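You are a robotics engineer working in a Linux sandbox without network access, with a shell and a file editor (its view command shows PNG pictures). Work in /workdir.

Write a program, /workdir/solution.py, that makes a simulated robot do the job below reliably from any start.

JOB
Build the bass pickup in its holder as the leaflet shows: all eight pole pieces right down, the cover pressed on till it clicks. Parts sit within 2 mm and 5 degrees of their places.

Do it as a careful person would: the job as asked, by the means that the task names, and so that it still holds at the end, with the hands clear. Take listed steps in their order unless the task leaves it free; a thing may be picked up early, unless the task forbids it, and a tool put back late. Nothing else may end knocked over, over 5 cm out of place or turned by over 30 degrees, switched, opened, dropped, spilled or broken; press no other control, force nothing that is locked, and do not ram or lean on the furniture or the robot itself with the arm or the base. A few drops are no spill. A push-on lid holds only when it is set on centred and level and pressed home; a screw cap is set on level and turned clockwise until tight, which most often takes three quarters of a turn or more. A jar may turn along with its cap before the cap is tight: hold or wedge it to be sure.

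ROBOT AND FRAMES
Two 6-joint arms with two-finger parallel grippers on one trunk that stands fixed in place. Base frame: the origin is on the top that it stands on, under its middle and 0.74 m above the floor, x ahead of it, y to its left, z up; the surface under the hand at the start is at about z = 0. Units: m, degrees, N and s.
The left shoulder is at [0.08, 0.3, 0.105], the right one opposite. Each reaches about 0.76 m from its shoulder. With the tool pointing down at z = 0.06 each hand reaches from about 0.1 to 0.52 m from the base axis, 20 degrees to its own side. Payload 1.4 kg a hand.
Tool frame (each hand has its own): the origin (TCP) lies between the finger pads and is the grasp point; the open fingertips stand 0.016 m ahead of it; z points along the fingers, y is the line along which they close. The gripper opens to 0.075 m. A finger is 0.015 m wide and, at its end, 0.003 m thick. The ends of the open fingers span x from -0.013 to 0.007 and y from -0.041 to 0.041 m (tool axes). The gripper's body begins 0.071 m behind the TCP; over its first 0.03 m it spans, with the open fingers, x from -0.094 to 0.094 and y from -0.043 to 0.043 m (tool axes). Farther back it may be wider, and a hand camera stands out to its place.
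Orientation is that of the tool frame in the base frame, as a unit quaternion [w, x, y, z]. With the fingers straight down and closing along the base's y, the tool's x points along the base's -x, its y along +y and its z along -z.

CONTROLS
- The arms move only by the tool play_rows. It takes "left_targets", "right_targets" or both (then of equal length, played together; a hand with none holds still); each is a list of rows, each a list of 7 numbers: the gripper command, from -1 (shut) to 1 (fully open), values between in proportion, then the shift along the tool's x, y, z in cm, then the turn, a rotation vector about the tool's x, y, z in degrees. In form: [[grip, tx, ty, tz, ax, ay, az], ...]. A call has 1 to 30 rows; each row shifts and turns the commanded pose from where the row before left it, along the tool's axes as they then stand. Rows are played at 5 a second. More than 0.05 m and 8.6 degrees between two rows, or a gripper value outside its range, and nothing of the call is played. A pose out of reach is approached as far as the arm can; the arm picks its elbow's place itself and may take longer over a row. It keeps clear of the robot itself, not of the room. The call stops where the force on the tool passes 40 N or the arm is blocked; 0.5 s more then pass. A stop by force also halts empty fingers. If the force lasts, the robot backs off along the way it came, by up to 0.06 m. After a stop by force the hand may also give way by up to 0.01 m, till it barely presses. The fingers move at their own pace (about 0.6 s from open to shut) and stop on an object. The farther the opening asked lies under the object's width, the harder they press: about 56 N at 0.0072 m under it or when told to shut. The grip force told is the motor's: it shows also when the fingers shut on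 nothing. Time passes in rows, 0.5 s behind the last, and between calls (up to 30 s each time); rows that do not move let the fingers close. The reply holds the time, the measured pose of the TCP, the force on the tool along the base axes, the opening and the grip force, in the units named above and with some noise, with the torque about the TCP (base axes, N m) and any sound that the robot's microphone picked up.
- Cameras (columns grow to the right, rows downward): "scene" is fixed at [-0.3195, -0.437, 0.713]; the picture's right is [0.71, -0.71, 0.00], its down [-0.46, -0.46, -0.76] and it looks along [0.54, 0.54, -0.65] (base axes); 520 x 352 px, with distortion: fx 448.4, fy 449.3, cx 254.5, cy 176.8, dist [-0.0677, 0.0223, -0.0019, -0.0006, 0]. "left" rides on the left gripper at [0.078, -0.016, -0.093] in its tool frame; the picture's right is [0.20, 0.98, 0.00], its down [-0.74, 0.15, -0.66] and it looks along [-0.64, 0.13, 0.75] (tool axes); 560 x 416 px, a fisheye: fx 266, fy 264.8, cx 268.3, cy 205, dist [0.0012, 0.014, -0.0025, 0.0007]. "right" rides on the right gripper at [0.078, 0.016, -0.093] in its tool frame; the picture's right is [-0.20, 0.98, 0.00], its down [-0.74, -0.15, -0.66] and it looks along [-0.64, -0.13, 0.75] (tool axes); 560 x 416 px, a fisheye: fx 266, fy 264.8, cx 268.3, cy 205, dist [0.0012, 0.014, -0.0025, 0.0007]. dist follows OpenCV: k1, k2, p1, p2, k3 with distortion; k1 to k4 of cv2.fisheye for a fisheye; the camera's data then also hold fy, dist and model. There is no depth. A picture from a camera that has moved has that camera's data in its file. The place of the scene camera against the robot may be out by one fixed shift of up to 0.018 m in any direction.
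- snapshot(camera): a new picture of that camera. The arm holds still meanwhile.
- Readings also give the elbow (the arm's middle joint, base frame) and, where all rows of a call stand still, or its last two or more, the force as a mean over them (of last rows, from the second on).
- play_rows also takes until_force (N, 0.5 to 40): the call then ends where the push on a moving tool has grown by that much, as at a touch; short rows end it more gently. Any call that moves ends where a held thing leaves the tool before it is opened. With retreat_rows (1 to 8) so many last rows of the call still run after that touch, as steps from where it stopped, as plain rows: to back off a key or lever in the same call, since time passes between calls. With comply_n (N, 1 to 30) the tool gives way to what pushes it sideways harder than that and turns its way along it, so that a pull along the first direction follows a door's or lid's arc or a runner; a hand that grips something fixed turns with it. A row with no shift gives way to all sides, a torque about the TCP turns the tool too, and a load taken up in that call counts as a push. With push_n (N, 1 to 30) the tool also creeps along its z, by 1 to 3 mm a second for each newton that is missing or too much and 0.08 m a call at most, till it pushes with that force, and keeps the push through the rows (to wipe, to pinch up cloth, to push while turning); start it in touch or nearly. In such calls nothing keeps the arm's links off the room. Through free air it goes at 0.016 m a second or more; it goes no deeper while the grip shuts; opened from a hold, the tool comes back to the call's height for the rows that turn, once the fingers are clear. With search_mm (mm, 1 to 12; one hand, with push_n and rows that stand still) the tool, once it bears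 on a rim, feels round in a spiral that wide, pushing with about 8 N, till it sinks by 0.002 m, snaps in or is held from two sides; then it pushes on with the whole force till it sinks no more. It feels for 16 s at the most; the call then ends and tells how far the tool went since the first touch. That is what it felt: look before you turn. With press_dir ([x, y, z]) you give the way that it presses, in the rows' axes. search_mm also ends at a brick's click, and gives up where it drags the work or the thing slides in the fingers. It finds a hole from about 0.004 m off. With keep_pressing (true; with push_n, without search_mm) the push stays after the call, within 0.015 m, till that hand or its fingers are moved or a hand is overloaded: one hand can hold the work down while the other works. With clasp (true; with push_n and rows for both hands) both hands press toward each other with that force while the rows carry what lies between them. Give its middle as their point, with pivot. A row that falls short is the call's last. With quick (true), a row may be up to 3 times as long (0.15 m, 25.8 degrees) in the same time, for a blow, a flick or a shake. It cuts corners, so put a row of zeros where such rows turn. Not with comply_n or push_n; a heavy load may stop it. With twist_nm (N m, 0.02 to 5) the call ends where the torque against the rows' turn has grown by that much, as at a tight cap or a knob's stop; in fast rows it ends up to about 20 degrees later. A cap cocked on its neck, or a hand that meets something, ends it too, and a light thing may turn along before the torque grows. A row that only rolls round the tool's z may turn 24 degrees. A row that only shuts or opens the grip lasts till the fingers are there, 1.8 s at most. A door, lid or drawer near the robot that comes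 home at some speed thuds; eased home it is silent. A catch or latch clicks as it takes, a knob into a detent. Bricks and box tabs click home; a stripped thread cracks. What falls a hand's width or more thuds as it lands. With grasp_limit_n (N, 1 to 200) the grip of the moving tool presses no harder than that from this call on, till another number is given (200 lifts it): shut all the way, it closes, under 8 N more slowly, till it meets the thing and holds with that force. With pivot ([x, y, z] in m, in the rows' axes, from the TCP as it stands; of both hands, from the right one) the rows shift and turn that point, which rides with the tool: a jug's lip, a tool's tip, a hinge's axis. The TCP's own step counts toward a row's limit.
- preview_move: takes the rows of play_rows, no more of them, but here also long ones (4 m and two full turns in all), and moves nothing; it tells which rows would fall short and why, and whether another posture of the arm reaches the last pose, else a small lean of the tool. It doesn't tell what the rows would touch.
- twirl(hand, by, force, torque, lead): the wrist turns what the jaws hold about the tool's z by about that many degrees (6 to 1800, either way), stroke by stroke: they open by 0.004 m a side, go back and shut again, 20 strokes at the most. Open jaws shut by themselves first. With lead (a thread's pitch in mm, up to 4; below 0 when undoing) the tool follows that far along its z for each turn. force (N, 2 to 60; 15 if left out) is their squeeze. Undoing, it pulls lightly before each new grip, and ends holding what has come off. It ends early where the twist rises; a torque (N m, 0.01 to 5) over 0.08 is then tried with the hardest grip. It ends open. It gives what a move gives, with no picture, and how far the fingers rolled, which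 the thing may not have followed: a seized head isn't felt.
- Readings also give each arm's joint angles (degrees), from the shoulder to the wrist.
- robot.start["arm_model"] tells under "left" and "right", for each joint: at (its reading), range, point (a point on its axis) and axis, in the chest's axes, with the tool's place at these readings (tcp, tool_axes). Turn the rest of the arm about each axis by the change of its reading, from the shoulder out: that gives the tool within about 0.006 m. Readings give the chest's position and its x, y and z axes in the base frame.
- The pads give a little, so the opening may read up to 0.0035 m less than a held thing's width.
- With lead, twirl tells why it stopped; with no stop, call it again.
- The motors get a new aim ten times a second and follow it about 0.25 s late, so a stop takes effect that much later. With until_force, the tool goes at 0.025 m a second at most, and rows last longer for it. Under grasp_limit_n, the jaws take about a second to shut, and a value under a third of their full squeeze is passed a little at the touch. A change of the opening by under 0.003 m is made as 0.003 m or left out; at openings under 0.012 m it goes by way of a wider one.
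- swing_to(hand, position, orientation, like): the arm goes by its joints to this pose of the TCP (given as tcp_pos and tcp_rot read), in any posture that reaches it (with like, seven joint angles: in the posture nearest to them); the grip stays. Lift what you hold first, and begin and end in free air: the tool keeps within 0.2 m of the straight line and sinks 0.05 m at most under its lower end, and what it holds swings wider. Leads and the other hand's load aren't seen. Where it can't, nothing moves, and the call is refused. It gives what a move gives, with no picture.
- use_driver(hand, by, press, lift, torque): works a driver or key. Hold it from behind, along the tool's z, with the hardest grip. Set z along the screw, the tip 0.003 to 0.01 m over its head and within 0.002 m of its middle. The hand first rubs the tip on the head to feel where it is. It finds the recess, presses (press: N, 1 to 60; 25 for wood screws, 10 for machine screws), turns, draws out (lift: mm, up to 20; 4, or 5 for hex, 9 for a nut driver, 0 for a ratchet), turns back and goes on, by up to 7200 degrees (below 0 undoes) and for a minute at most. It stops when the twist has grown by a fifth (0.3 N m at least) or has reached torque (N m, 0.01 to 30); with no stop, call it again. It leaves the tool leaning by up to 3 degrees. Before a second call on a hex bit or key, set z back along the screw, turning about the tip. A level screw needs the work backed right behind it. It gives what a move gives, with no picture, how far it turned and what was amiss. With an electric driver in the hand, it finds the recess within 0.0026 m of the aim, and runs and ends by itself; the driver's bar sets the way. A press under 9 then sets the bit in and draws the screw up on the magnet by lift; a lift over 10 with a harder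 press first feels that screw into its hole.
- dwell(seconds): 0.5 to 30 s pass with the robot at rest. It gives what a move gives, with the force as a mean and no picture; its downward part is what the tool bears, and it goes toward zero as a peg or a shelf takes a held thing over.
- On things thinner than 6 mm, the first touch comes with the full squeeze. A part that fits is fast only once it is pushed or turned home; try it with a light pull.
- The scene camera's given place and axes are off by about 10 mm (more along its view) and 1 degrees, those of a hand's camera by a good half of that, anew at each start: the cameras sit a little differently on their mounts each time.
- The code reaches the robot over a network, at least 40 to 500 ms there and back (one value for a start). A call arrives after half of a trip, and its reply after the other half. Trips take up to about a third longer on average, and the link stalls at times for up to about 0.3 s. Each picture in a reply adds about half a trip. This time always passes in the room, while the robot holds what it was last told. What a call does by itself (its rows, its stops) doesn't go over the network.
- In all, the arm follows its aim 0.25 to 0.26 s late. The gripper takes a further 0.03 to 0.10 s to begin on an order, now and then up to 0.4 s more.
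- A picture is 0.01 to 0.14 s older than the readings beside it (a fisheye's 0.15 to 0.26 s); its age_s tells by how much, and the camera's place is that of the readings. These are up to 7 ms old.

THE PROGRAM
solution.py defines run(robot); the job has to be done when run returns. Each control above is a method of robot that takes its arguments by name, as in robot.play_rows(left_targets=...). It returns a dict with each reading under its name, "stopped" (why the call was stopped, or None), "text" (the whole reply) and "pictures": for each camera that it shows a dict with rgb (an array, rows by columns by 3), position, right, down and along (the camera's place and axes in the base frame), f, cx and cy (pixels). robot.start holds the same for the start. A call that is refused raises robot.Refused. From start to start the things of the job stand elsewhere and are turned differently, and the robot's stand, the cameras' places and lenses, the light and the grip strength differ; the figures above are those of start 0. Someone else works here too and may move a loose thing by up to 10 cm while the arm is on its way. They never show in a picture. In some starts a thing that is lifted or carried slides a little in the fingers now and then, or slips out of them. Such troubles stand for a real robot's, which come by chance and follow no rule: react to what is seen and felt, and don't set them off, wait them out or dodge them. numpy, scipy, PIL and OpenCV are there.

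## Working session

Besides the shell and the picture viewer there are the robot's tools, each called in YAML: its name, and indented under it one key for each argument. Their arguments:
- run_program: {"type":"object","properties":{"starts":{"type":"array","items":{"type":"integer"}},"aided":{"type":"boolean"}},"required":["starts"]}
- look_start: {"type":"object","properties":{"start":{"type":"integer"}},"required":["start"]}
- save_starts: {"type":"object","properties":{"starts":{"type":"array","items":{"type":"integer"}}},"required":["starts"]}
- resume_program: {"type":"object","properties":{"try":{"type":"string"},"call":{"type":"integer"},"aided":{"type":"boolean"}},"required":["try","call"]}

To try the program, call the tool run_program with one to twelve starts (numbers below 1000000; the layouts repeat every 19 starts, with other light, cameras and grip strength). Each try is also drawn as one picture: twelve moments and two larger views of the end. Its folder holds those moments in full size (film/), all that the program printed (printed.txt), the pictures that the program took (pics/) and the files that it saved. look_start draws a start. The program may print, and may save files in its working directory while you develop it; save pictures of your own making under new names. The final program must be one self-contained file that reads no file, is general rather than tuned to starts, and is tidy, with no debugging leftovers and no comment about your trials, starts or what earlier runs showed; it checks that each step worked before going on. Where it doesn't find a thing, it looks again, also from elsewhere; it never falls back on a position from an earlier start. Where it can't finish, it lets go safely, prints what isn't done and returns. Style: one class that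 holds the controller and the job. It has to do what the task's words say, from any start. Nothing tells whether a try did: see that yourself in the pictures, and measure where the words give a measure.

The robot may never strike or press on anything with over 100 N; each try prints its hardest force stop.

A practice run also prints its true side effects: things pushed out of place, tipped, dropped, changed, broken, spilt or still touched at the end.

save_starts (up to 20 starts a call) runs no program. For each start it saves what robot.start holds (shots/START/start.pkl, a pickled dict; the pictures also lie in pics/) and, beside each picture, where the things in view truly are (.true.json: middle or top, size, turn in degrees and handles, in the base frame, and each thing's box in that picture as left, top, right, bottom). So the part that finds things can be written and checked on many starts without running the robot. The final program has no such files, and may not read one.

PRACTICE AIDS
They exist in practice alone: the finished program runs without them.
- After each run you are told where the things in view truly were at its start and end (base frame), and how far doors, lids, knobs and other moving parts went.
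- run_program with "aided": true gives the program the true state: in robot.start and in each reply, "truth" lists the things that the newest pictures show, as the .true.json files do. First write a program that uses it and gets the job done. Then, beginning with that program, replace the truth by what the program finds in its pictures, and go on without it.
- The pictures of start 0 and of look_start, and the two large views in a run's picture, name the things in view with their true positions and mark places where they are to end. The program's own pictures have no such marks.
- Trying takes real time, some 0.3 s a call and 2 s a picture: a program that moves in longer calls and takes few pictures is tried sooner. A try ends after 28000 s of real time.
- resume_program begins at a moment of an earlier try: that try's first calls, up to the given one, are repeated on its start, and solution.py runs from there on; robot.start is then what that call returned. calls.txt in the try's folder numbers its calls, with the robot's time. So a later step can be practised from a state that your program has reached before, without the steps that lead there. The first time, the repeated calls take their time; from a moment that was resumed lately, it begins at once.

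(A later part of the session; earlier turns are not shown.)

```bash
cd /workdir; cat src/b_see.py
```

```text
class PickupBuilder:
    """The controller and the job."""

    def __init__(self, robot):
        self.robot = robot
        self.state, self.cov = np.zeros(0), np.zeros((0, 0))
        self.things, self.leaflet, self.heard = [], None, ""
        self.bare_table, self.paper_border = np.zeros((2, *GROUND.shape[:2]), bool)
        self.searched = np.zeros(MIDDLE.shape[:2], bool)
        self.last_place, self.rest, self.failed_grips = np.array([0.3, 0, 0]), None, []
        self.arms = [self.new_arm("left", 1), self.new_arm("right", -1)]
        self.read(robot.start)
        for arm in self.arms:
            as_read = forward(arm.base, arm.joints)
            arm.mount = inverse(as_read) @ camera_pose(robot.start["pictures"][arm.name])
            # In its starting posture a hand's place is read about right, though its turn is not.
            self.state[arm.slots] = ARM_MEAN
            self.fuse(lambda state: self.tool(arm, state), arm.slots,
                      Record(pose=as_read, information=np.diag(spread(1.5, 1e3) ** -2), pull=np.zeros(6)))

    def new_arm(self, name, side):
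        return Record(name=name, side=side, base=np.array([0.06, 0.3 * side, 0.105]), slots=self.new_slots(ARM_SPREAD),
                      joints=None, command=None, aim=None, flank=np.zeros(6), friction=FRICTION.copy(), grip=1.0,
                      held=None, mount_known=False, parked=True)

    # ------------------------------------------------------------ the filter

    def new_slots(self, deviations):
        old = len(self.state)
        self.state = np.r_[self.state, np.zeros(len(deviations))]
        self.cov = np.pad(self.cov, (0, len(deviations)))
        self.cov[old:, old:] = np.diag(deviations ** 2)
        return np.arange(old, len(self.state))

    def set_pose(self, thing, pose, deviations, arm=None):
        """Starts a thing's estimate afresh, in the table's frame or in an arm's tool frame."""
        thing.origin, thing.arm = pose, arm
        self.state[thing.slots] = self.cov[thing.slots, :] = self.cov[:, thing.slots] = 0
        self.cov[thing.slots, thing.slots] = deviations ** 2

    def add_thing(self, name, pose):
        thing = Record(name=name, kind=KINDS[name], slots=self.new_slots(np.zeros(6)), seat=None, sightings=0)
        self.set_pose(thing, pose, spread((40, 40, 0.15), (0.15, 0.15, 0.01 if name == "pole" else 20)))
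        self.things.append(thing)
        return thing

    def rebase(self, thing, arm, spin=0.0):
        """Carries a thing's estimate over into an arm's tool frame or (None) back into the table's."""
        def model(state):
            pose = self.own_pose(thing, state) @ level(0, 0, 0, spin)
            return inverse(self.tool(arm, state)) @ pose if arm else self.tool(thing.arm, state) @ pose
        slots = np.r_[(arm or thing.arm).slots, thing.slots]
        pose, slope = self.linearise(model, slots, self.state)
        self.cov[thing.slots, :] = slope @ self.cov[slots, :]
        self.cov[:, thing.slots] = self.cov[:, slots] @ slope.T
        self.state[thing.slots] = 0
        (arm or thing.arm).held = thing if arm else None
        thing.origin, thing.arm = pose, arm

    def pin(self, thing, pose, deviations, parent=None):
        """Tells the filter that a thing has this pose in its frame, or on a parent thing."""
        def model(state):
            return (inverse(self.own_pose(parent, state)) if parent else np.eye(4)) @ self.own_pose(thing, state)
        self.fuse(model, np.r_[parent.slots, thing.slots] if parent else thing.slots,
                  Record(pose=pose, information=np.diag(deviations ** -2), pull=np.zeros(6)))

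    def loosen(self, thing, deviations):
        """Allows for a thing having shifted."""
        self.cov[thing.slots, thing.slots] += deviations ** 2

    def named(self, name):
        return [thing for thing in self.things if thing.name == name]

    def note_joints(self, arm, joints):
        """Takes over new joint readings; an error learnt at one place fades as the joint moves on."""
        flank = arm.flank if arm.command is None else np.tanh((arm.command - joints) / (0.25 * DEG))
        if arm.joints is not None:
            keep = np.exp(-abs(joints - arm.joints) / (12 * DEG) - 0.1 * abs(flank - arm.flank) - 0.005)
            slots = arm.slots[DRIFT]
            self.state[slots] *= keep
            self.cov[slots, :] *= keep[:, None]
            self.cov[:, slots] *= keep
            self.cov[slots, slots] += (1 - keep ** 2) * DRIFT_SIZE ** 2
        arm.joints, arm.flank, arm.load = joints, flank, gravity_load(arm.base, joints)

    def read(self, reply):
        for arm in self.arms:
            a = np.array(reply[arm.name + "_joint angles"])
            joints = np.array([-arm.side * a[0], a[1], a[3] - 90, a[4] - 90, arm.side * (a[5] - 90), arm.side * a[6]]) * DEG
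            # The tool's place is told more finely than the angles are.
            motion = jacobian(arm.base, joints)[:3]
            miss = reply[arm.name + "_tcp_pos"] - forward(arm.base, joints)[:3, 3]
            self.note_joints(arm, joints + motion.T @ np.linalg.solve(motion @ motion.T + 0.027 * np.eye(3), miss))
            arm.opening = reply[arm.name + "_gripper_width"]
            arm.force = np.array(reply[arm.name + "_contact_force"])

    def joint_error(self, arm, state, flank, load):
        """True joint angles less their readings."""
        own = state[arm.slots]
        return own[OFFSET] + own[DRIFT] - own[PLAY] * flank + own[SAG] * load

    def foot(self, arm, state):
        """How the whole arm stands against the table."""
        return frame(arm.base) @ from_twist(state[arm.slots[FOOT]]) @ frame(-arm.base)

    def tool(self, arm, state=None):
        """Where the tool truly is."""
        state = self.state if state is None else state
        joints = arm.joints + self.joint_error(arm, state, arm.flank, arm.load)
        return self.foot(arm, state) @ forward(arm.base, joints) @ from_twist(state[arm.slots[PALM]])

    def mount(self, arm, state=None):
        return arm.mount @ from_twist((self.state if state is None else state)[arm.slots[MOUNT]])

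    def camera(self, arm):
        return self.tool(arm) @ self.mount(arm)

    def own_pose(self, thing, state=None):
        """A thing's pose on the table or, if it is held, in the tool frame."""
        return thing.origin @ from_twist((self.state if state is None else state)[thing.slots])

    def pose(self, thing):
        return self.tool(thing.arm) @ self.own_pose(thing) if thing.arm else self.own_pose(thing)

    def view_model(self, arm, thing):
        """The pose of a thing (None: of the tool) in an arm's camera as a function of the state."""
        def model(state):
            pose = inverse(self.mount(arm, state))
            if thing and not thing.arm:
                pose = pose @ inverse(self.tool(arm, state))
            return pose @ self.own_pose(thing, state) if thing else pose
        slots = arm.slots if thing and not thing.arm else arm.slots[MOUNT]
        return model, np.r_[slots, thing.slots] if thing else slots

    @staticmethod
    def linearise(model, slots, state):
        pose = model(state)
        back, columns = inverse(pose), []
        for slot in slots:
            nudged = state.copy()
            nudged[slot] += 1e-6
            change = back @ model(nudged)
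            columns.append((*change[:3, 3], change[2, 1], change[0, 2], change[1, 0]))
        return pose, np.array(columns).T * 1e6

    def expect(self, arm, thing):
        """Expected pose in the camera, and its covariance."""
        model, slots = self.view_model(arm, thing)
        pose, slope = self.linearise(model, slots, self.state)
        return pose, slope @ self.cov[np.ix_(slots, slots)] @ slope.T + np.diag(spread(0.15, 0.15) ** 2)

    def fuse(self, model, slots, fit):
        """Iterated Kalman update with a fitted pose."""
        soften = np.linalg.inv(np.eye(6) + fit.information * spread(0.1, 0.12) ** 2)
        information, start = soften @ fit.information, self.state
        for _ in range(3):
            pose, slope = self.linearise(model, slots, self.state)
            miss = to_twist(inverse(pose) @ fit.pose)
            cross = self.cov[:, slots] @ slope.T
            gain = cross @ np.linalg.inv(np.eye(6) + information @ slope @ cross[slots])
            self.state = start + gain @ (information @ (miss + slope @ (self.state - start)[slots]) + soften @ fit.pull)
            if np.linalg.norm(miss[:3]) < 3 * MM and np.linalg.norm(miss[3:]) < 1.5 * DEG:
                break
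        self.cov -= gain @ information @ cross.T
        self.cov = (self.cov + self.cov.T) / 2

    # ------------------------------------------------------------ seeing

    def look(self, arm):
        """Takes a picture and brings all estimates up to date; returns the things seen."""
        return self.study(arm, self.robot.snapshot(camera=arm.name)["pictures"][arm.name])

    def study(self, arm, picture):
        # The camera's place is told less truly than the tool's; it only shows whether the arm has crept on.
        joints = backward(arm.base, camera_pose(picture) @ inverse(arm.mount))
        if joints is not None and abs(joints - arm.joints).max() > 0.55 * DEG:
            self.note_joints(arm, joints)
        rgb = np.asarray(picture["rgb"], np.float32)
        shot = Record(arm=arm, lens=picture, rgb=rgb, light=136 * (rgb / 200) ** 2.2, fits={}, absent=set())
        if arm.opening > 0.018 and not arm.held:
            self.see_fingers(shot)
        shot.clear = self.clear_pixels(shot)
        shot.tint = self.tint(shot)
        self.track_all(shot)
        for name, sort in KINDS.items():
            known = self.named(name)
            if len(known) < sort.count or name == "pole" or any(self.is_overdue(shot, thing) for thing in known):
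                for fit in self.detect(shot, name):
                    self.take_in(shot, name, fit)
        self.note_leaflet(shot)
        if not arm.held:
            self.note_searched(shot)
        lost = [thing for thing in self.things if id(thing) in shot.absent and self.is_overdue(shot, thing)]
        dbg('study', self, shot, lost)
        for thing in lost:
            self.lose(thing)
        return shot

    def see_fingers(self, shot):
        """The fingers' outline tells where the camera sits on the hand."""
        arm, edges = shot.arm, finger_edges(shot.arm.opening)
        pose, prior = self.expect(arm, None)
        if not arm.mount_known:
            image = cv2.GaussianBlur(np.log(shot.light @ -DARK.astype(np.float32) + 3), (0, 0), 2.5)
            slopes = np.dstack([cv2.Sobel(image, -1, 1, 0), cv2.Sobel(image, -1, 0, 1)])
            shifts = np.mgrid[-10:11, -8:9, -10:11].reshape(3, -1).T * 1.5 * MM
            pixels = project(shot.lens, moved(pose, edges[:, POINT] + shifts[:, None]))
            merit = (pick_pixels(slopes, pixels) * edge_pixels(shot.lens, pose, edges)[2]).sum(2).clip(-1, 1).sum(1)
            pose, prior = pose @ frame(shifts[merit.argmax()]), np.diag(spread(2, 0.6) ** 2)
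        fit = fit_edges(shot, pose, edges, prior)
        dbg('fingers', self, shot, fit)
        if fit.match > 0.6:
            self.fuse(*self.view_model(arm, None), fit)
            arm.mount_known = True

    def clear_pixels(self, shot):
        """Pixels that neither the lens's rim nor the hand covers."""
        lens, arm = shot.lens, shot.arm
        clear = np.zeros(shot.rgb.shape[:2], np.uint8)
        cv2.circle(clear, (round(lens["cx"]), round(lens["cy"])), round(1.08 * lens["f"]), 1, -1)
        hulls = [np.array([(x, y, z) for x in (-94, 12) for y in (-50, 50) for z in (-59, -100)])]
        gap = arm.held.kind.size[1] + 0.0005 if arm.held else arm.opening / 2
        for mirror in (1, -1):
            for part in ([*FINGER_OUTER[:2], *FINGER_INNER[:3], (7.2, 0, -11.5)],
                         [*FINGER_OUTER[1:], *FINGER_INNER[2:], (7.2, 0, -11.5), (8, 28, -60), (8, 0, -60), (-75, 3, -60)]):
                hulls.append((np.array(part) + (0, gap / MM, 0)) * (1, mirror, 1))
        for hull in hulls:
            points = np.linspace(hull[:, None], hull[None], 6).reshape(-1, 3) * MM
            pixels = project(lens, moved(inverse(self.mount(arm)), points))
            cv2.fillConvexPoly(clear, cv2.convexHull(pixels.round().astype(np.int32)), 0)
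        return cv2.erode(clear, np.ones((5, 5), np.uint8), borderValue=0)

    def top_view(self, shot, image, z, cell, half):
        """An image as seen from above on the plane at height z: grid points, values, and which are in view."""
        camera = self.camera(shot.arm)
        middle = camera[:2, 3] + camera[:2, 2] * 0.5 * half
        steps = np.arange(-half, half, cell)
        points = np.dstack([*np.meshgrid(middle[0] + steps, middle[1] + steps, indexing="ij"), np.full((len(steps),) * 2, z)])
        return points, *self.sample(shot, image, points)

    def sample(self, shot, image, points):
        pixels = project(shot.lens, moved(inverse(self.camera(shot.arm)), points))
        return pick_pixels(image, pixels), pick_pixels(shot.clear, pixels, cv2.INTER_NEAREST) > 0

    def tint(self, shot):
        """Log colours against the table's, which is the common cool colour below the hand."""
        logs = np.log(cv2.GaussianBlur(shot.rgb, (0, 0), 0.7) + 8)
        _, values, seen = self.top_view(shot, logs, 0, 0.004, 0.25)
        values = values[seen]
        warmth = values[:, 0] - values[:, 2]
        return logs - np.median(values[warmth < np.percentile(warmth, 5) + 0.15], axis=0)

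    def visible_edges(self, shot, name, pose, thing=None):
        """The samples of a model that the camera can see, and their share of all that face it."""
        eye, sort = inverse(pose)[:3, 3], KINDS[name]
        edges = np.vstack([sort.edges, *[post_edges(eye, *post) for post in sort.posts]])
        facing = np.sign(((eye - edges[:, POINT]) * edges[:, OUTWARD]).sum(1))
        keep = (edges[:, SIDE] == 0) | (edges[:, SIDE] == facing)
        for bounds in sort.boxes:
            keep &= ~hidden(edges[:, POINT], eye, bounds)
        edges = edges[keep]
        points = moved(pose, edges[:, POINT])
        keep = pick_pixels(shot.clear, project(shot.lens, points)[None], cv2.INTER_NEAREST)[0] > 0
        if keep.any():
            camera = self.camera(shot.arm)
            for other in self.things:
                if other is not thing and (thing or other.name != name):
                    to_other = inverse(self.pose(other)) @ camera
                    a, b, height = other.kind.size
                    for bounds in [np.array([(-a, -b, 0), (a, b, height)]), *other.kind.boxes]:
                        keep &= ~hidden(moved(to_other, points), to_other[:3, 3], bounds)
        return edges[keep], keep.mean()

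    def in_view(self, shot, thing):
        """Share of a thing's edges that the picture should show."""
        if thing.arm not in (None, shot.arm):
            return 0
        pose = inverse(self.camera(shot.arm)) @ self.pose(thing)
        if np.linalg.norm(pose[:3, 3]) > (POLE_RANGE if thing.name == "pole" else 0.38):
            return 0
        return self.visible_edges(shot, thing.name, pose, thing)[1]

    def is_overdue(self, shot, thing):
        """A loose thing that should show plainly, but was not seen."""
        return (id(thing) not in shot.fits and not thing.arm and thing.seat is None
                and self.in_view(shot, thing) > 0.75)

    def track_all(self, shot):
        for thing in sorted(self.things, key=lambda thing: -thing.kind.size[0]):
            if id(thing) not in shot.fits and self.in_view(shot, thing) > (0.1 if thing.arm else 0.2):
                pose, prior = self.expect(shot.arm, thing)
                if thing.arm:
                    self.track_held(shot, thing, pose, prior)
                elif np.trace(prior[:3, :3]) < ((3 if thing.name == "pole" else 8) * MM) ** 2:
                    self.track(shot, thing, pose, prior)

    def track(self, shot, thing, pose, prior):
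        edges = self.visible_edges(shot, thing.name, pose, thing)[0]
        fit = fit_edges(shot, pose, edges, 2 * prior)
        if fit.match < 0.6 and not thing.seat:
            wider = fit_edges(shot, pose, edges, 2 * prior + np.diag(spread((1, 1, 0.5), (0.5, 0.5, 1)) ** 2))
            fit = wider if wider.match > fit.match + 0.05 else fit
        surprising = surprise(pose, prior, fit) > 16
        fit.surprise = surprise(pose, prior, fit)  #D
        dbg('track', self, shot, thing, fit)
        if thing.seat or thing.name == "holder":
            if fit.match > (0.8 if surprising else 0.5):
                if surprising and not thing.seat:
                    self.cov[shot.arm.slots[DRIFT], shot.arm.slots[DRIFT]] += (2 * DRIFT_SIZE) ** 2
                self.accept(shot, thing, fit)
            return
        # Steel hardly stands out in the hand's shadow; a weak match will do if it lies where it is expected.
        enough = 0.6 if surprising or np.linalg.norm(fit.pose[:3, 3] - pose[:3, 3]) > 0.002 else 0.36
        shifted_lengthwise = thing.name != "pole" and ends_found(fit, thing.kind.size[0]).min() < 0
        if fit.match > enough and not shifted_lengthwise:
            if surprising:
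                self.loosen(thing, spread((10, 10, 0), (0, 0, 5)))
            self.accept(shot, thing, fit)
        elif fit.match < 0.36:
            shot.absent.add(id(thing))

    def slides(self, thing):
        """The twists of a held part as it slides a millimetre forward or down, or swings by a degree about the pinch."""
        pinch = moved(inverse(self.own_pose(thing)), PINCH)
        return np.array([spread((1, 0, 0), 0), spread((0, 0, -1), 0), np.r_[np.cross(pinch, (0, 1, 0)), 0, 1, 0] * DEG])

    def slide_doubt(self, thing, amounts):
        twists = self.slides(thing) * np.array(amounts)[:, None]
        return twists.T @ twists

    def allow_slide(self, thing, amounts):
        self.cov[np.ix_(thing.slots, thing.slots)] += self.slide_doubt(thing, amounts)

    def track_held(self, shot, thing, pose, prior):
        """A held part lies in the hand's shadow, so its colours are not relied on, and it may have slid or swung."""
        def fit_from(start, doubt):
            edges = self.visible_edges(shot, thing.name, start, thing)[0]
            edges[:, COLOUR] = ANY
            return fit_edges(shot, start, edges, doubt) if len(edges) > 5 else Record(match=0)
        fit, swing = fit_from(pose, 2 * prior), 1.5 if thing.name == "pole" else 10
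        slid = fit.match > 0.8 and surprise(pose, prior, fit) > 12
        if fit.match < 0.85:
            doubt = prior + self.slide_doubt(thing, (0.7, 1, min(swing, 2)))
            slides = [(0, drop, angle) for drop in (0, 2.5, 5, 7.5) for angle in (0, -4, 4, -8, 8) if abs(angle) < swing]
            best = max((fit_from(pose @ from_twist(slide @ self.slides(thing)), doubt) for slide in slides), key=lambda other: other.match)
            dbg('held', self, thing, fit, best, pose)
            if best.match > max(fit.match + 0.15, 0.5):
                fit, slid = best, True
        if slid:
            dbg('say', 'slide allowed', thing.name, surprise(pose, prior, fit), to_twist(inverse(pose) @ fit.pose) / spread(1, 1))
            self.allow_slide(thing, (1, 10, swing))
        if fit.match > 0.36:
            fit.surprise = surprise(pose, prior, fit)  #D
            dbg('track', self, shot, thing, fit)
            self.accept(shot, thing, fit)

    def accept(self, shot, thing, fit):
        self.fuse(*self.view_model(shot.arm, thing), fit)
        shot.fits[id(thing)] = fit
        thing.sightings += 1

    def detect(self, shot, name):
        """Searches the whole picture for things of a kind; yields their fits."""
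        if name == "pole":
            yield from self.detect_poles(shot)
            return
        sort, cell = KINDS[name], 0.0025
        for rest in sort.rests:
            points, tint, seen = self.top_view(shot, shot.tint, rest + sort.size[2], cell, 0.28)
            image = ((2 * colour_map(tint, sort.colour) - 1) * seen).astype(np.float32)
            yaws = np.arange(0, 180, 7.5) * DEG
            answers = np.array([cv2.filter2D(image, -1, footprint_kernel(name, yaw, cell), borderType=cv2.BORDER_CONSTANT)
                                for yaw in yaws])
            best = answers.max(0)
            for _ in range(sort.count + 2):
                i, j = np.unravel_index(best.argmax(), best.shape)
                if best[i, j] < 0.9:
                    break
                guess = level(*points[i, j, :2], rest, yaws[answers[:, i, j].argmax()])
                score = best[i, j]  #D
                best[np.linalg.norm(points - points[i, j], axis=2) < 0.02 + sort.size[1]] = 0
                fit = self.verify(shot, name, guess)
                dbg('detect', self, shot, name, guess, score, fit)
                if fit and fit.match > 0.7 and ends_found(fit, sort.size[0]).sum() >= (1 if sort.colour == "wood" else 2):
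                    fit.rest = rest
                    yield fit

    def detect_poles(self, shot):
        """A standing pole's top is redder than the table, and bluer than the block."""
        cell, guesses, camera = 0.00125, [], self.camera(shot.arm)
        points, tint, seen = self.top_view(shot, shot.tint, 0.021, cell, 0.22)
        contrast = disc_contrast(1.5 * tint[..., 0] - 0.5 * tint[..., 2], cell)[0]
        on_table = disc_contrast(tint[..., 0] - tint[..., 2], cell)[1] < 0.3
        peaks = (contrast == cv2.dilate(contrast, np.ones((11, 11)))) & (contrast > 0.1) & on_table & seen
        guesses += [frame((x, y, 0)) for x, y, _ in points[peaks][np.argsort(-contrast[peaks])][:20]]
        for block in self.named("block"):
            if id(block) in shot.fits:
                points, tint, seen = self.top_view(shot, shot.tint, 0.025, cell, 0.22)
                contrast = disc_contrast(tint[..., 2], cell)[0] * seen
                for hole in moved(self.pose(block), BLOCK_HOLES):
                    near = np.linalg.norm(points[..., :2] - hole[:2], axis=2) < 0.003
                    if near.any() and contrast[near].max() > 0.15:
                        guesses.append(frame(hole))
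        for guess in guesses:
            if np.linalg.norm(guess[:3, 3] - camera[:3, 3]) < POLE_RANGE and self.on_work_area(guess[:3, 3]):
                fit = self.verify(shot, "pole", guess)
                dbg('detect', self, shot, "pole", guess, 0, fit)
                if fit and fit.match > 0.6:
                    fit.rest = guess[2, 3]
                    yield fit

    def on_work_area(self, point):
        return (0.02 < point[0] < 0.56 and abs(point[1]) < 0.56 and np.hypot(*point[:2]) > 0.055
                and all(np.linalg.norm(point[:2] - arm.base[:2]) > 0.05 for arm in self.arms))

    def note_searched(self, shot):
        """Collects the places where even a pole would have been seen."""
        seen = np.linalg.norm(MIDDLE - self.camera(shot.arm)[:3, 3], axis=2) < POLE_RANGE
        for height in (0, KINDS["pole"].size[2]):
            seen &= self.sample(shot, shot.clear, MIDDLE + (0, 0, height))[1]
        self.searched |= cv2.erode(seen.astype(np.uint8), np.ones((3, 3))) > 0

    def note_leaflet(self, shot):
        """Collects the places where the table lies bare, and those where it ends against pale paper."""
        tint, seen = self.sample(shot, shot.tint, GROUND)
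        seen &= np.linalg.norm(GROUND - self.camera(shot.arm)[:3, 3], axis=2) < 0.38
        warmth, lightness = tint[..., 0] - tint[..., 2], tint.mean(-1)
        table, paper = seen & (warmth < 0.22), seen & (warmth > 0.22) & (warmth < 0.8) & (lightness > -0.35)
        for thing in self.things:
            paper &= (abs(moved(inverse(self.pose(thing)), GROUND)[..., :2]) > thing.kind.size[:2] + 0.015).any(2)
        self.bare_table |= table & (warmth < 0.12) & (abs(lightness) < 0.4)
        self.paper_border[2:-1] |= table[:-3] & table[1:-2] & paper[2:-1] & paper[3:]
        self.leaflet = self.find_leaflet()

    def find_leaflet(self):
        """The leaflet's foot is the longest straight border; gives its middle, facing away, and half its length.

        Where its ends were not seen, it is taken to be as long as it may be."""
        depths, bins = np.arange(0.33, 0.66, 0.002), np.arange(-0.6, 0.6, 0.006)

        def tally(cells, yaw):
            return np.histogram2d(*(GROUND[cells] @ turn(2, yaw)).T[:2], (depths, bins))[0]
        best = (0,)
        for yaw in np.arange(-30, 30.1) * DEG:
            counts = tally(self.paper_border, yaw)
            lines = counts[:-2] + counts[1:-1] + counts[2:] > 0
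            row = lines.sum(1).argmax()
            if lines[row].sum() > best[0]:
                best = lines[row].sum(), yaw, row, lines[row]
        if best[0] < 18:
            return None
        _, yaw, row, border = best
        bare_behind = tally(self.bare_table, yaw)[row + 5:row + 17].sum(0) > 5
        merit = np.convolve(np.where(bare_behind, -1, border), np.ones(round(LEAFLET_LENGTH / 0.006)), "valid")
        first, last = bins[np.flatnonzero(merit >= merit.max() - 2)[[0, -1]]]
        middle = level(0, 0, 0, yaw) @ frame((depths[row], (first + last + LEAFLET_LENGTH) / 2, 0))
        return middle, (last - first + LEAFLET_LENGTH) / 2

    def verify(self, shot, name, guess):
        """Fits a model near a guessed pose; None if that place is taken or mostly out of view."""
        for thing in self.things:
            inside = abs(moved(inverse(self.pose(thing)), guess[:3, 3])[:2]) < thing.kind.size[:2] + 0.003
            in_block = thing.name == "block" and name == "pole" and guess[2, 3] > 0.002
            if inside.all() and not thing.arm and not in_block and (id(thing) in shot.fits or thing.seat is not None):
                return None
        doubt = spread((4, 4, 3), (2, 2, 5)) if not shot.fits else spread((4, 4, 1), (0.5, 0.5, 5))
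        if name == "pole":
            doubt = np.minimum(doubt, spread((1, 1, 3), (2, 2, 0.1)))
        best = None
        for shift in (0,) if name == "pole" else (0, 0.007, -0.007, 0.014, -0.014):
            pose = inverse(self.camera(shot.arm)) @ guess @ frame((shift, 0, 0))
            for scale in (1, 0.5):
                edges, share = self.visible_edges(shot, name, pose)
                if share < 0.6:
                    return best
                fit = fit_edges(shot, pose, edges, np.diag(doubt * scale) ** 2)
                pose = fit.pose
            if not best or fit.match > best.match:
                best = fit
            if best.match > 0.93 or best.match < 0.3:
                break
        return best

    def take_in(self, shot, name, fit):
        """Ties a find to the known thing that it agrees with, or else enters it as new."""
        unseen = [thing for thing in self.things
                  if thing.name == name and id(thing) not in shot.fits and not thing.arm and thing.seat is None]
        for thing in unseen:
            pose, prior = self.expect(shot.arm, thing)
            if pose[:3, 0] @ fit.pose[:3, 0] < 0:
                flip = np.array([-1, -1, 1, -1, -1, 1])
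                fit.pose = fit.pose @ level(0, 0, 0, np.pi)
                fit.information, fit.pull = fit.information * np.outer(flip, flip), fit.pull * flip
            if name == "holder" or surprise(pose, prior + np.diag(spread(1.5, 1.5) ** 2), fit) < 16:
                break
        else:
            pose = self.camera(shot.arm) @ fit.pose
            if name != "pole" and len(self.named(name)) >= KINDS[name].count:
                if not unseen:
                    return
                gone = min(unseen, key=lambda thing: np.linalg.norm(self.pose(thing)[:3, 3] - pose[:3, 3]))
                self.things = [thing for thing in self.things if thing is not gone]
            thing = self.add_thing(name, level(*pose[:2, 3], fit.rest, 0 if name == "pole" else yaw_of(pose)))
        self.accept(shot, thing, fit)
        self.track_all(shot)
```

```bash
cd /workdir; cat src/c_move.py
```

```text
    # ------------------------------------------------------------ moving

    def readings_for(self, arm, pose):
        """The joint readings at which the tool truly has this pose; None if it is out of reach."""
        palm = from_twist(self.state[arm.slots[PALM]])
        joints = backward(arm.base, inverse(self.foot(arm, self.state)) @ pose @ inverse(palm))
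        return None if joints is None else joints - self.joint_error(arm, self.state, np.zeros(6), arm.load)

    def tool_at(self, arm, joints):
        """Where the tool would truly be at other readings."""
        joints = joints + self.joint_error(arm, self.state, arm.flank, arm.load)
        return self.foot(arm, self.state) @ forward(arm.base, joints) @ from_twist(self.state[arm.slots[PALM]])

    def swing(self, arm, joints):
        """Sets the commanded pose outright; the rows are reckoned from it."""
        pose = pose_to_ask(arm.base, joints)
        position, rotation = pose[:3, 3].round(4), Rotation.from_matrix(pose[:3, :3]).as_quat().round(4)
        reply = self.robot.swing_to(hand=arm.name, position=position.tolist(), orientation=np.roll(rotation, 1).tolist())
        arm.command, arm.aim = joints.copy(), frame(position, Rotation.from_quat(rotation).as_matrix())
        self.read(reply)

    def play(self, arm, commands, rest=0, **options):
        """Leads the joints' commands through the given ones, then rests for some rows."""
        rows = []
        for command in commands:
            whole = to_twist(inverse(arm.aim) @ pose_to_ask(arm.base, command))
            count = 1 + int(max(np.linalg.norm(whole[:3]) / 0.04, np.linalg.norm(whole[3:]) / (7.5 * DEG),
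                                abs(command - arm.command).max() / (9 * DEG)))
            for joints in np.linspace(arm.command, command, count + 1)[1:]:
                # The robot takes two decimals of a row; what is cut off goes into the next one.
                rows.append((to_twist(inverse(arm.aim) @ pose_to_ask(arm.base, joints)) / ROW_UNITS).round(2))
                arm.aim = arm.aim @ from_twist(rows[-1] * ROW_UNITS)
            arm.command = command.copy()
        rows = [[float(arm.grip), *row.tolist()] for row in rows + [np.zeros(6)] * rest]
        for first in range(0, len(rows), 30):
            reply = self.robot.play_rows(**{arm.name + "_targets": rows[first:first + 30]}, **options)
            self.read(reply)
            self.heard += reply["text"]
            dbg('played', self, arm, reply)
            cut_short = reply["stopped"] or "short" in reply["text"]
            if cut_short:
                self.regain(arm)
            if arm.held and not self.has_hold(arm, arm.held):
                self.lose(arm.held)
                raise InterruptedError("a part slipped out of the fingers")
            if cut_short:
                raise InterruptedError("a move was cut short")

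    def regain(self, arm):
        """After a move that was cut short the commanded pose is unknown; backs off till it can be set anew."""
        for _ in range(4):
            try:
                return self.swing(arm, arm.joints)
            except self.robot.Refused:
                pose = forward(arm.base, arm.joints)
                away = np.r_[pose[:2, 3] / np.linalg.norm(pose[:2, 3]), 1] @ pose[:3, :3]
                self.read(self.robot.play_rows(**{arm.name + "_targets": [[float(arm.grip), *away.tolist(), 0, 0, 0]]}))
        raise RuntimeError(f"the {arm.name} arm is stuck")

    def has_hold(self, arm, thing):
        return -0.004 < arm.opening - 2 * thing.kind.size[1] < 0.002

    @staticmethod
    def trail(arm, direction, joints=None):
        """How far the commands have to lead joints that move in these directions; the shoulder's friction grows with its load."""
        load = arm.load if joints is None else gravity_load(arm.base, joints)
        return np.where(direction < 0, -arm.friction[1], arm.friction[0]) * np.where(SHOULDER, 0.45 + 0.15 * abs(load), 1)

    @staticmethod
    def holding(arm):
        """Commands that keep the joints where they are."""
        return arm.joints + np.where(arm.flank < 0, -HOLD, HOLD)

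    def land(self, arm, commands, target, direction):
        """Plays commands, lets the joints come to rest, takes the strain off and learns how far they trailed."""
        flank = np.where(commands[-1] < target, -1, 1)
        self.play(arm, [*commands, commands[-1], commands[-1], target + HOLD * flank])
        lag = ((target - arm.joints) * direction).clip(-0.3 * DEG, 0.3 * DEG)
        arm.friction += 0.35 * lag * np.array([direction > 0, direction < 0])
        arm.friction = arm.friction.clip(0.6 * FRICTION, 1.5 * FRICTION)

    def glide(self, arm, path):
        """Follows a path of joint readings and slows down at its end."""
        path = np.array([arm.joints, *path])
        way = np.r_[0, np.cumsum(abs(np.diff(path, axis=0)).max(1) + 1e-9)]
        slow = way[-1] - np.array([4.5, 2.2, 0.9, 0.3, 0]) * DEG
        marks = np.r_[way[1:][way[1:] < slow[0] - DEG], slow[slow > 0]]
        path = np.array([np.interp(np.r_[0, marks], way, angles) for angles in path.T]).T
        lead, commands = arm.command - arm.joints, []
        for last, joints in zip(path, path[1:]):
            lead = np.where(abs(joints - last) > 0.02 * DEG, self.trail(arm, joints - last, joints), lead)
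            if not commands:
                commands.append(last + 0.8 * lead)
            commands.append(joints + lead)
        ending = path[-1] - path[-5:][0]
        self.land(arm, commands, path[-1], np.sign(lead) * (ending * np.sign(lead) > 0.8 * DEG))

    def go_to(self, arm, joints):
        """A short, nearly straight move that ends with the shoulder going down."""
        count = 1 + int(np.linalg.norm(forward(arm.base, joints)[:3, 3] - forward(arm.base, arm.joints)[:3, 3]) / 0.012)
        path = np.linspace(arm.joints, joints, count + 1)[1:]
        if joints[1] - arm.joints[1] < SHOULDER_STEP:
            path = np.vstack([path, joints])
            path[:-1, 1] = min(joints[1], arm.joints[1]) - SHOULDER_STEP
        self.glide(arm, path)

    def set_grip(self, arm, opening, **options):
        arm.grip = np.clip(2 * opening / FULL_OPENING - 1, -1, 1)
        self.play(arm, [], 1, **options)

    def lifted(self, arm, joints, height):
        """The posture with the tool at least that high; the hand leans outward where it has to."""
        pose = forward(arm.base, joints)
        if pose[2, 3] >= height:
            return joints
        for lean in np.arange(0, 40, 2) * DEG:
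            tip = turn(2, joints[0]) @ turn(1, -lean) @ turn(2, -joints[0])
            higher = backward(arm.base, frame((*pose[:2, 3], height), tip @ pose[:3, :3]))
            if joint_margin(higher) > min(3.5 * DEG, joint_margin(joints) - DEG):
                return higher
        return joints

    def above(self, arm, pose, height):
        return self.lifted(arm, self.readings_for(arm, pose), pose[2, 3] + height)

    def upright_path(self, arm, joints, height):
        """From a posture straight up to a height."""
        start = forward(arm.base, joints)[2, 3]
        return [self.lifted(arm, joints, z) for z in np.linspace(start, max(start, height), 2 + int(max(0, height - start) / 0.02))]

    def level_path(self, arm, stations):
        path = []
        for a, b in zip(stations, stations[1:]):
            count = 1 + int(max(abs(b - a).max() / (7 * DEG), abs(b - a)[:3].max() / (5 * DEG)))
            path += [self.lifted(arm, joints, TRAVEL_HEIGHT) for joints in np.linspace(a, b, count + 1)[1:]]
        return path

    def travel(self, arm, goal):
        """Takes an arm to the readings goal, after the other one has made way."""
        other = self.arms[arm.side > 0]
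        if not other.parked:
            self.park(other)
        arm.parked = False
        self.cross(arm, goal)

    def cross(self, arm, goal):
        """Up, across and down, drawing the arm in where the way is not clear."""
        up, down = self.upright_path(arm, arm.joints, TRAVEL_HEIGHT), self.upright_path(arm, goal, TRAVEL_HEIGHT)[::-1]
        points, best = self.arm_points(arm, arm.opening, arm.held), (-np.inf,)
        for radius in (None, 0.32, 0.24):
            stations = [up[-1], down[0]]
            if radius:
                drawn_in = backward(arm.base, hand_pose(arm.base + (radius, 0, 0), 0, 10 * DEG))
                stations[1:1] = [np.r_[joints[0], drawn_in[1:5], joints[5]] for joints in stations]
            path = self.level_path(arm, stations)
            room = min([self.room(moved(self.tool_at(arm, joints), points), [arm.held]) for joints in path[:-1]], default=1)
            if room > best[0]:
                best = room, path
            if room > 0.012:
                break
        dbg('cross', self, arm, best[0], radius)
        self.glide(arm, up[1:] + best[1] + down[1:])

    def park(self, arm):
        self.cross(arm, backward(arm.base, hand_pose((0.24, 0.41 * arm.side, 0.125), 30 * DEG * arm.side)))
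        arm.parked = True

    def arm_points(self, arm, opening, held=None):
        points = hand_points(arm.side, opening)
        return np.vstack([points, moved(self.own_pose(held), body_points(held.name))]) if held else points

    def room(self, points, spared=()):
        """Least distance of some points from the robot, the leaflet and the things."""
        gaps = [robot_distance(points) - 0.003]
        if self.rest is not None:
            gaps.append(box_distance(moved(inverse(self.rest), points), np.array([REST_SIZE * (-1, -1, 0), REST_SIZE])))
        if self.leaflet:
            pose, half = self.leaflet
            sheet = np.array([(0, -half, 0), (0.2, half, LEAFLET_HEIGHT / np.cos(LEAFLET_LEAN))])
            gaps.append(box_distance(moved(inverse(pose @ frame(axes=turn(1, LEAFLET_LEAN))), points), sheet) - 0.005)
        low = points[points[:, 2] < 0.075]
        for thing in self.things if len(low) else ():
            if not thing.arm and not any(thing is other for other in spared):
                local = moved(inverse(self.own_pose(thing)), low)
                a, b, height = thing.kind.size
                if thing.name == "pole":
                    local = np.c_[np.hypot(local[:, 0], local[:, 1]), np.zeros(len(low)), local[:, 2]]
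                gaps += [box_distance(local, bounds) for bounds in [np.array([(-a, -b, 0), (a, b, height)]), *thing.kind.boxes]]
        return min(gaps)

    # ------------------------------------------------------------ fine moves
    # A joint jumps as it breaks loose, so small corrections are made with a run-up, by the few
    # joints that serve best.  The last millimetres downward are left to the shoulder alone.

    def over(self, arm, goal, gap):
        """Readings from which the shoulder, going down by gap, brings the tool to goal."""
        joints = self.readings_for(arm, goal)
        if joint_margin(joints) < DEG:
            raise InterruptedError("a place is out of reach")
        return joints - SHOULDER * gap / np.linalg.norm(goal[:2, 3] - arm.base[:2] - 0.02 * turn(2, joints[0])[:2, 0])

    def height_over(self, arm, goal, point):
        return moved(self.tool(arm), point)[2] - moved(goal, point)[2]

    def on_arrival(self, arm, goal, point):
        """Readings at which the shoulder has brought a point of the tool to its height, and the miss there."""
        joints = arm.joints.copy()
        for _ in range(3):
            pose = self.tool_at(arm, joints)
            miss = np.r_[moved(goal, point) - moved(pose, point), to_twist(goal @ inverse(pose))[3:]]
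            motion = jacobian(arm.base, joints)
            motion[:3] += np.cross(motion[3:].T, pose[:3, :3] @ point).T
            joints[1] += miss[2] / motion[2, 1]
        return joints, miss, motion

    def settle(self, arm, goal, point, tolerance, gap):
        """Lines the tool up at least gap over goal, till point and turn miss by about tolerance; gives the first miss."""
        misses = []
        for attempt in range(7):
            if self.height_over(arm, goal, point) < gap:
                self.rise(arm, gap + 0.003 - self.height_over(arm, goal, point))
            _, miss, motion = self.on_arrival(arm, goal, point)
            dbg('settle', self, arm, attempt, miss, self.height_over(arm, goal, point))
            miss, motion = miss / tolerance, motion / tolerance[:, None]
            misses.append(np.linalg.norm(miss))
            if misses[-1] < 1 + 0.1 * attempt or attempt == 6:
                return misses[0]
            options = []
            free = [0, 2, 3, 4, 5] if arm.flank[2] > 0 or misses[-1] > 6 or attempt > 1 else [0, 3, 4, 5]
            for chosen in (list(some) for count in range(1, 6) for some in combinations(free, count)):
                step = np.zeros(6)
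                step[chosen + [1]] = np.linalg.lstsq(motion[:, chosen + [1]], miss, rcond=None)[0]
                step[1] = 0
                scatter = np.sum((motion[[0, 1, 3, 4, 5]][:, chosen] * SCATTER[chosen]) ** 2)
                left = miss - motion @ step
                options.append((np.sum(np.delete(left - motion[:, 1] * left[2] / motion[2, 1], 2) ** 2) + scatter, step))
            self.nudge(arm, min(options, key=lambda option: option[0])[1])

    def nudge(self, arm, step):
        """Turns some joints by a small step, arriving on the flank that they are on."""
        moving, target, hold, flank = step != 0, arm.joints + step, self.holding(arm), np.where(arm.flank < 0, -1, 1)
        back, start = moving & (step * flank < 0.7 * RUN_UP), target - RUN_UP * flank
        commands = [np.where(back, start + self.trail(arm, -flank), hold)] * 2 if back.any() else []
        commands += [np.where(moving, np.where(back, start, arm.joints) + 0.5 * self.trail(arm, flank), hold),
                     np.where(moving, target + self.trail(arm, flank), hold)]
        self.land(arm, commands, target, flank * moving)
        dbg('nudge', self, arm, step, target, flank)

    def shoulder_path(self, arm, angle):
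        """Commands that take the shoulder alone to an angle."""
        lead = self.trail(arm, SHOULDER * (angle - arm.joints[1]))[1]
        count = 2 + int(abs(angle - arm.joints[1]) / ((0.7 if lead > 0 else 1.3) * DEG))
        return [np.where(SHOULDER, command, self.holding(arm)) for command in np.linspace(arm.joints[1] + 0.8 * lead, angle + lead, count)]

    def turn_shoulder(self, arm, angle):
        target = np.where(SHOULDER, angle, arm.joints)
        self.land(arm, self.shoulder_path(arm, angle), target, np.sign(target - arm.joints))

    def lower(self, arm, goal, point, tolerance):
        """Goes down to goal by the shoulder; tells whether it got there."""
        beyond = 0
        for attempt in range(5):
            if attempt:
                self.rise(arm, 0)
            self.turn_shoulder(arm, self.on_arrival(arm, raised(goal, -beyond), point)[0][1])
            height = self.height_over(arm, goal, point)
            dbg('say', '     lower', height * 1000)
            if abs(height) < tolerance + 0.0002 * attempt:
                return True
            if height > 0.0035 and attempt:
                break
            beyond += 0.4 * np.clip(height, -0.002, 0.002)
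        return False

    def touch(self, arm, goal, point):
        """Goes down by the shoulder till the tool bears lightly at goal."""
        self.play(arm, self.shoulder_path(arm, self.on_arrival(arm, raised(goal, -0.003), point)[0][1]), 1)

    def rise(self, arm, height):
        self.turn_shoulder(arm, arm.joints[1] - max(SHOULDER_STEP, -height / jacobian(arm.base, arm.joints)[2, 1]))

    def press(self, arm, point, force, travel=0.0):
        """Pushes straight down through a point of the tool, by leading each joint as far as its load asks."""
        motion = jacobian(arm.base, arm.joints)
        motion[:3] += np.cross(motion[3:].T, forward(arm.base, arm.joints)[:3, :3] @ point).T
        descent = np.linalg.solve(motion, (0, 0, -1.0, 0, 0, 0))
        start = arm.joints + 0.8 * self.trail(arm, descent) * abs(np.tanh(descent / 0.5))
        end = start + descent * travel - motion[2] * force / STIFFNESS
        self.play(arm, np.linspace(start, end, 2 + int(force / 4 + travel / 0.004)), 2)

    def ease(self, arm):
        """Takes the push off."""
        self.play(arm, np.linspace(arm.command, self.holding(arm), 3)[1:])
```

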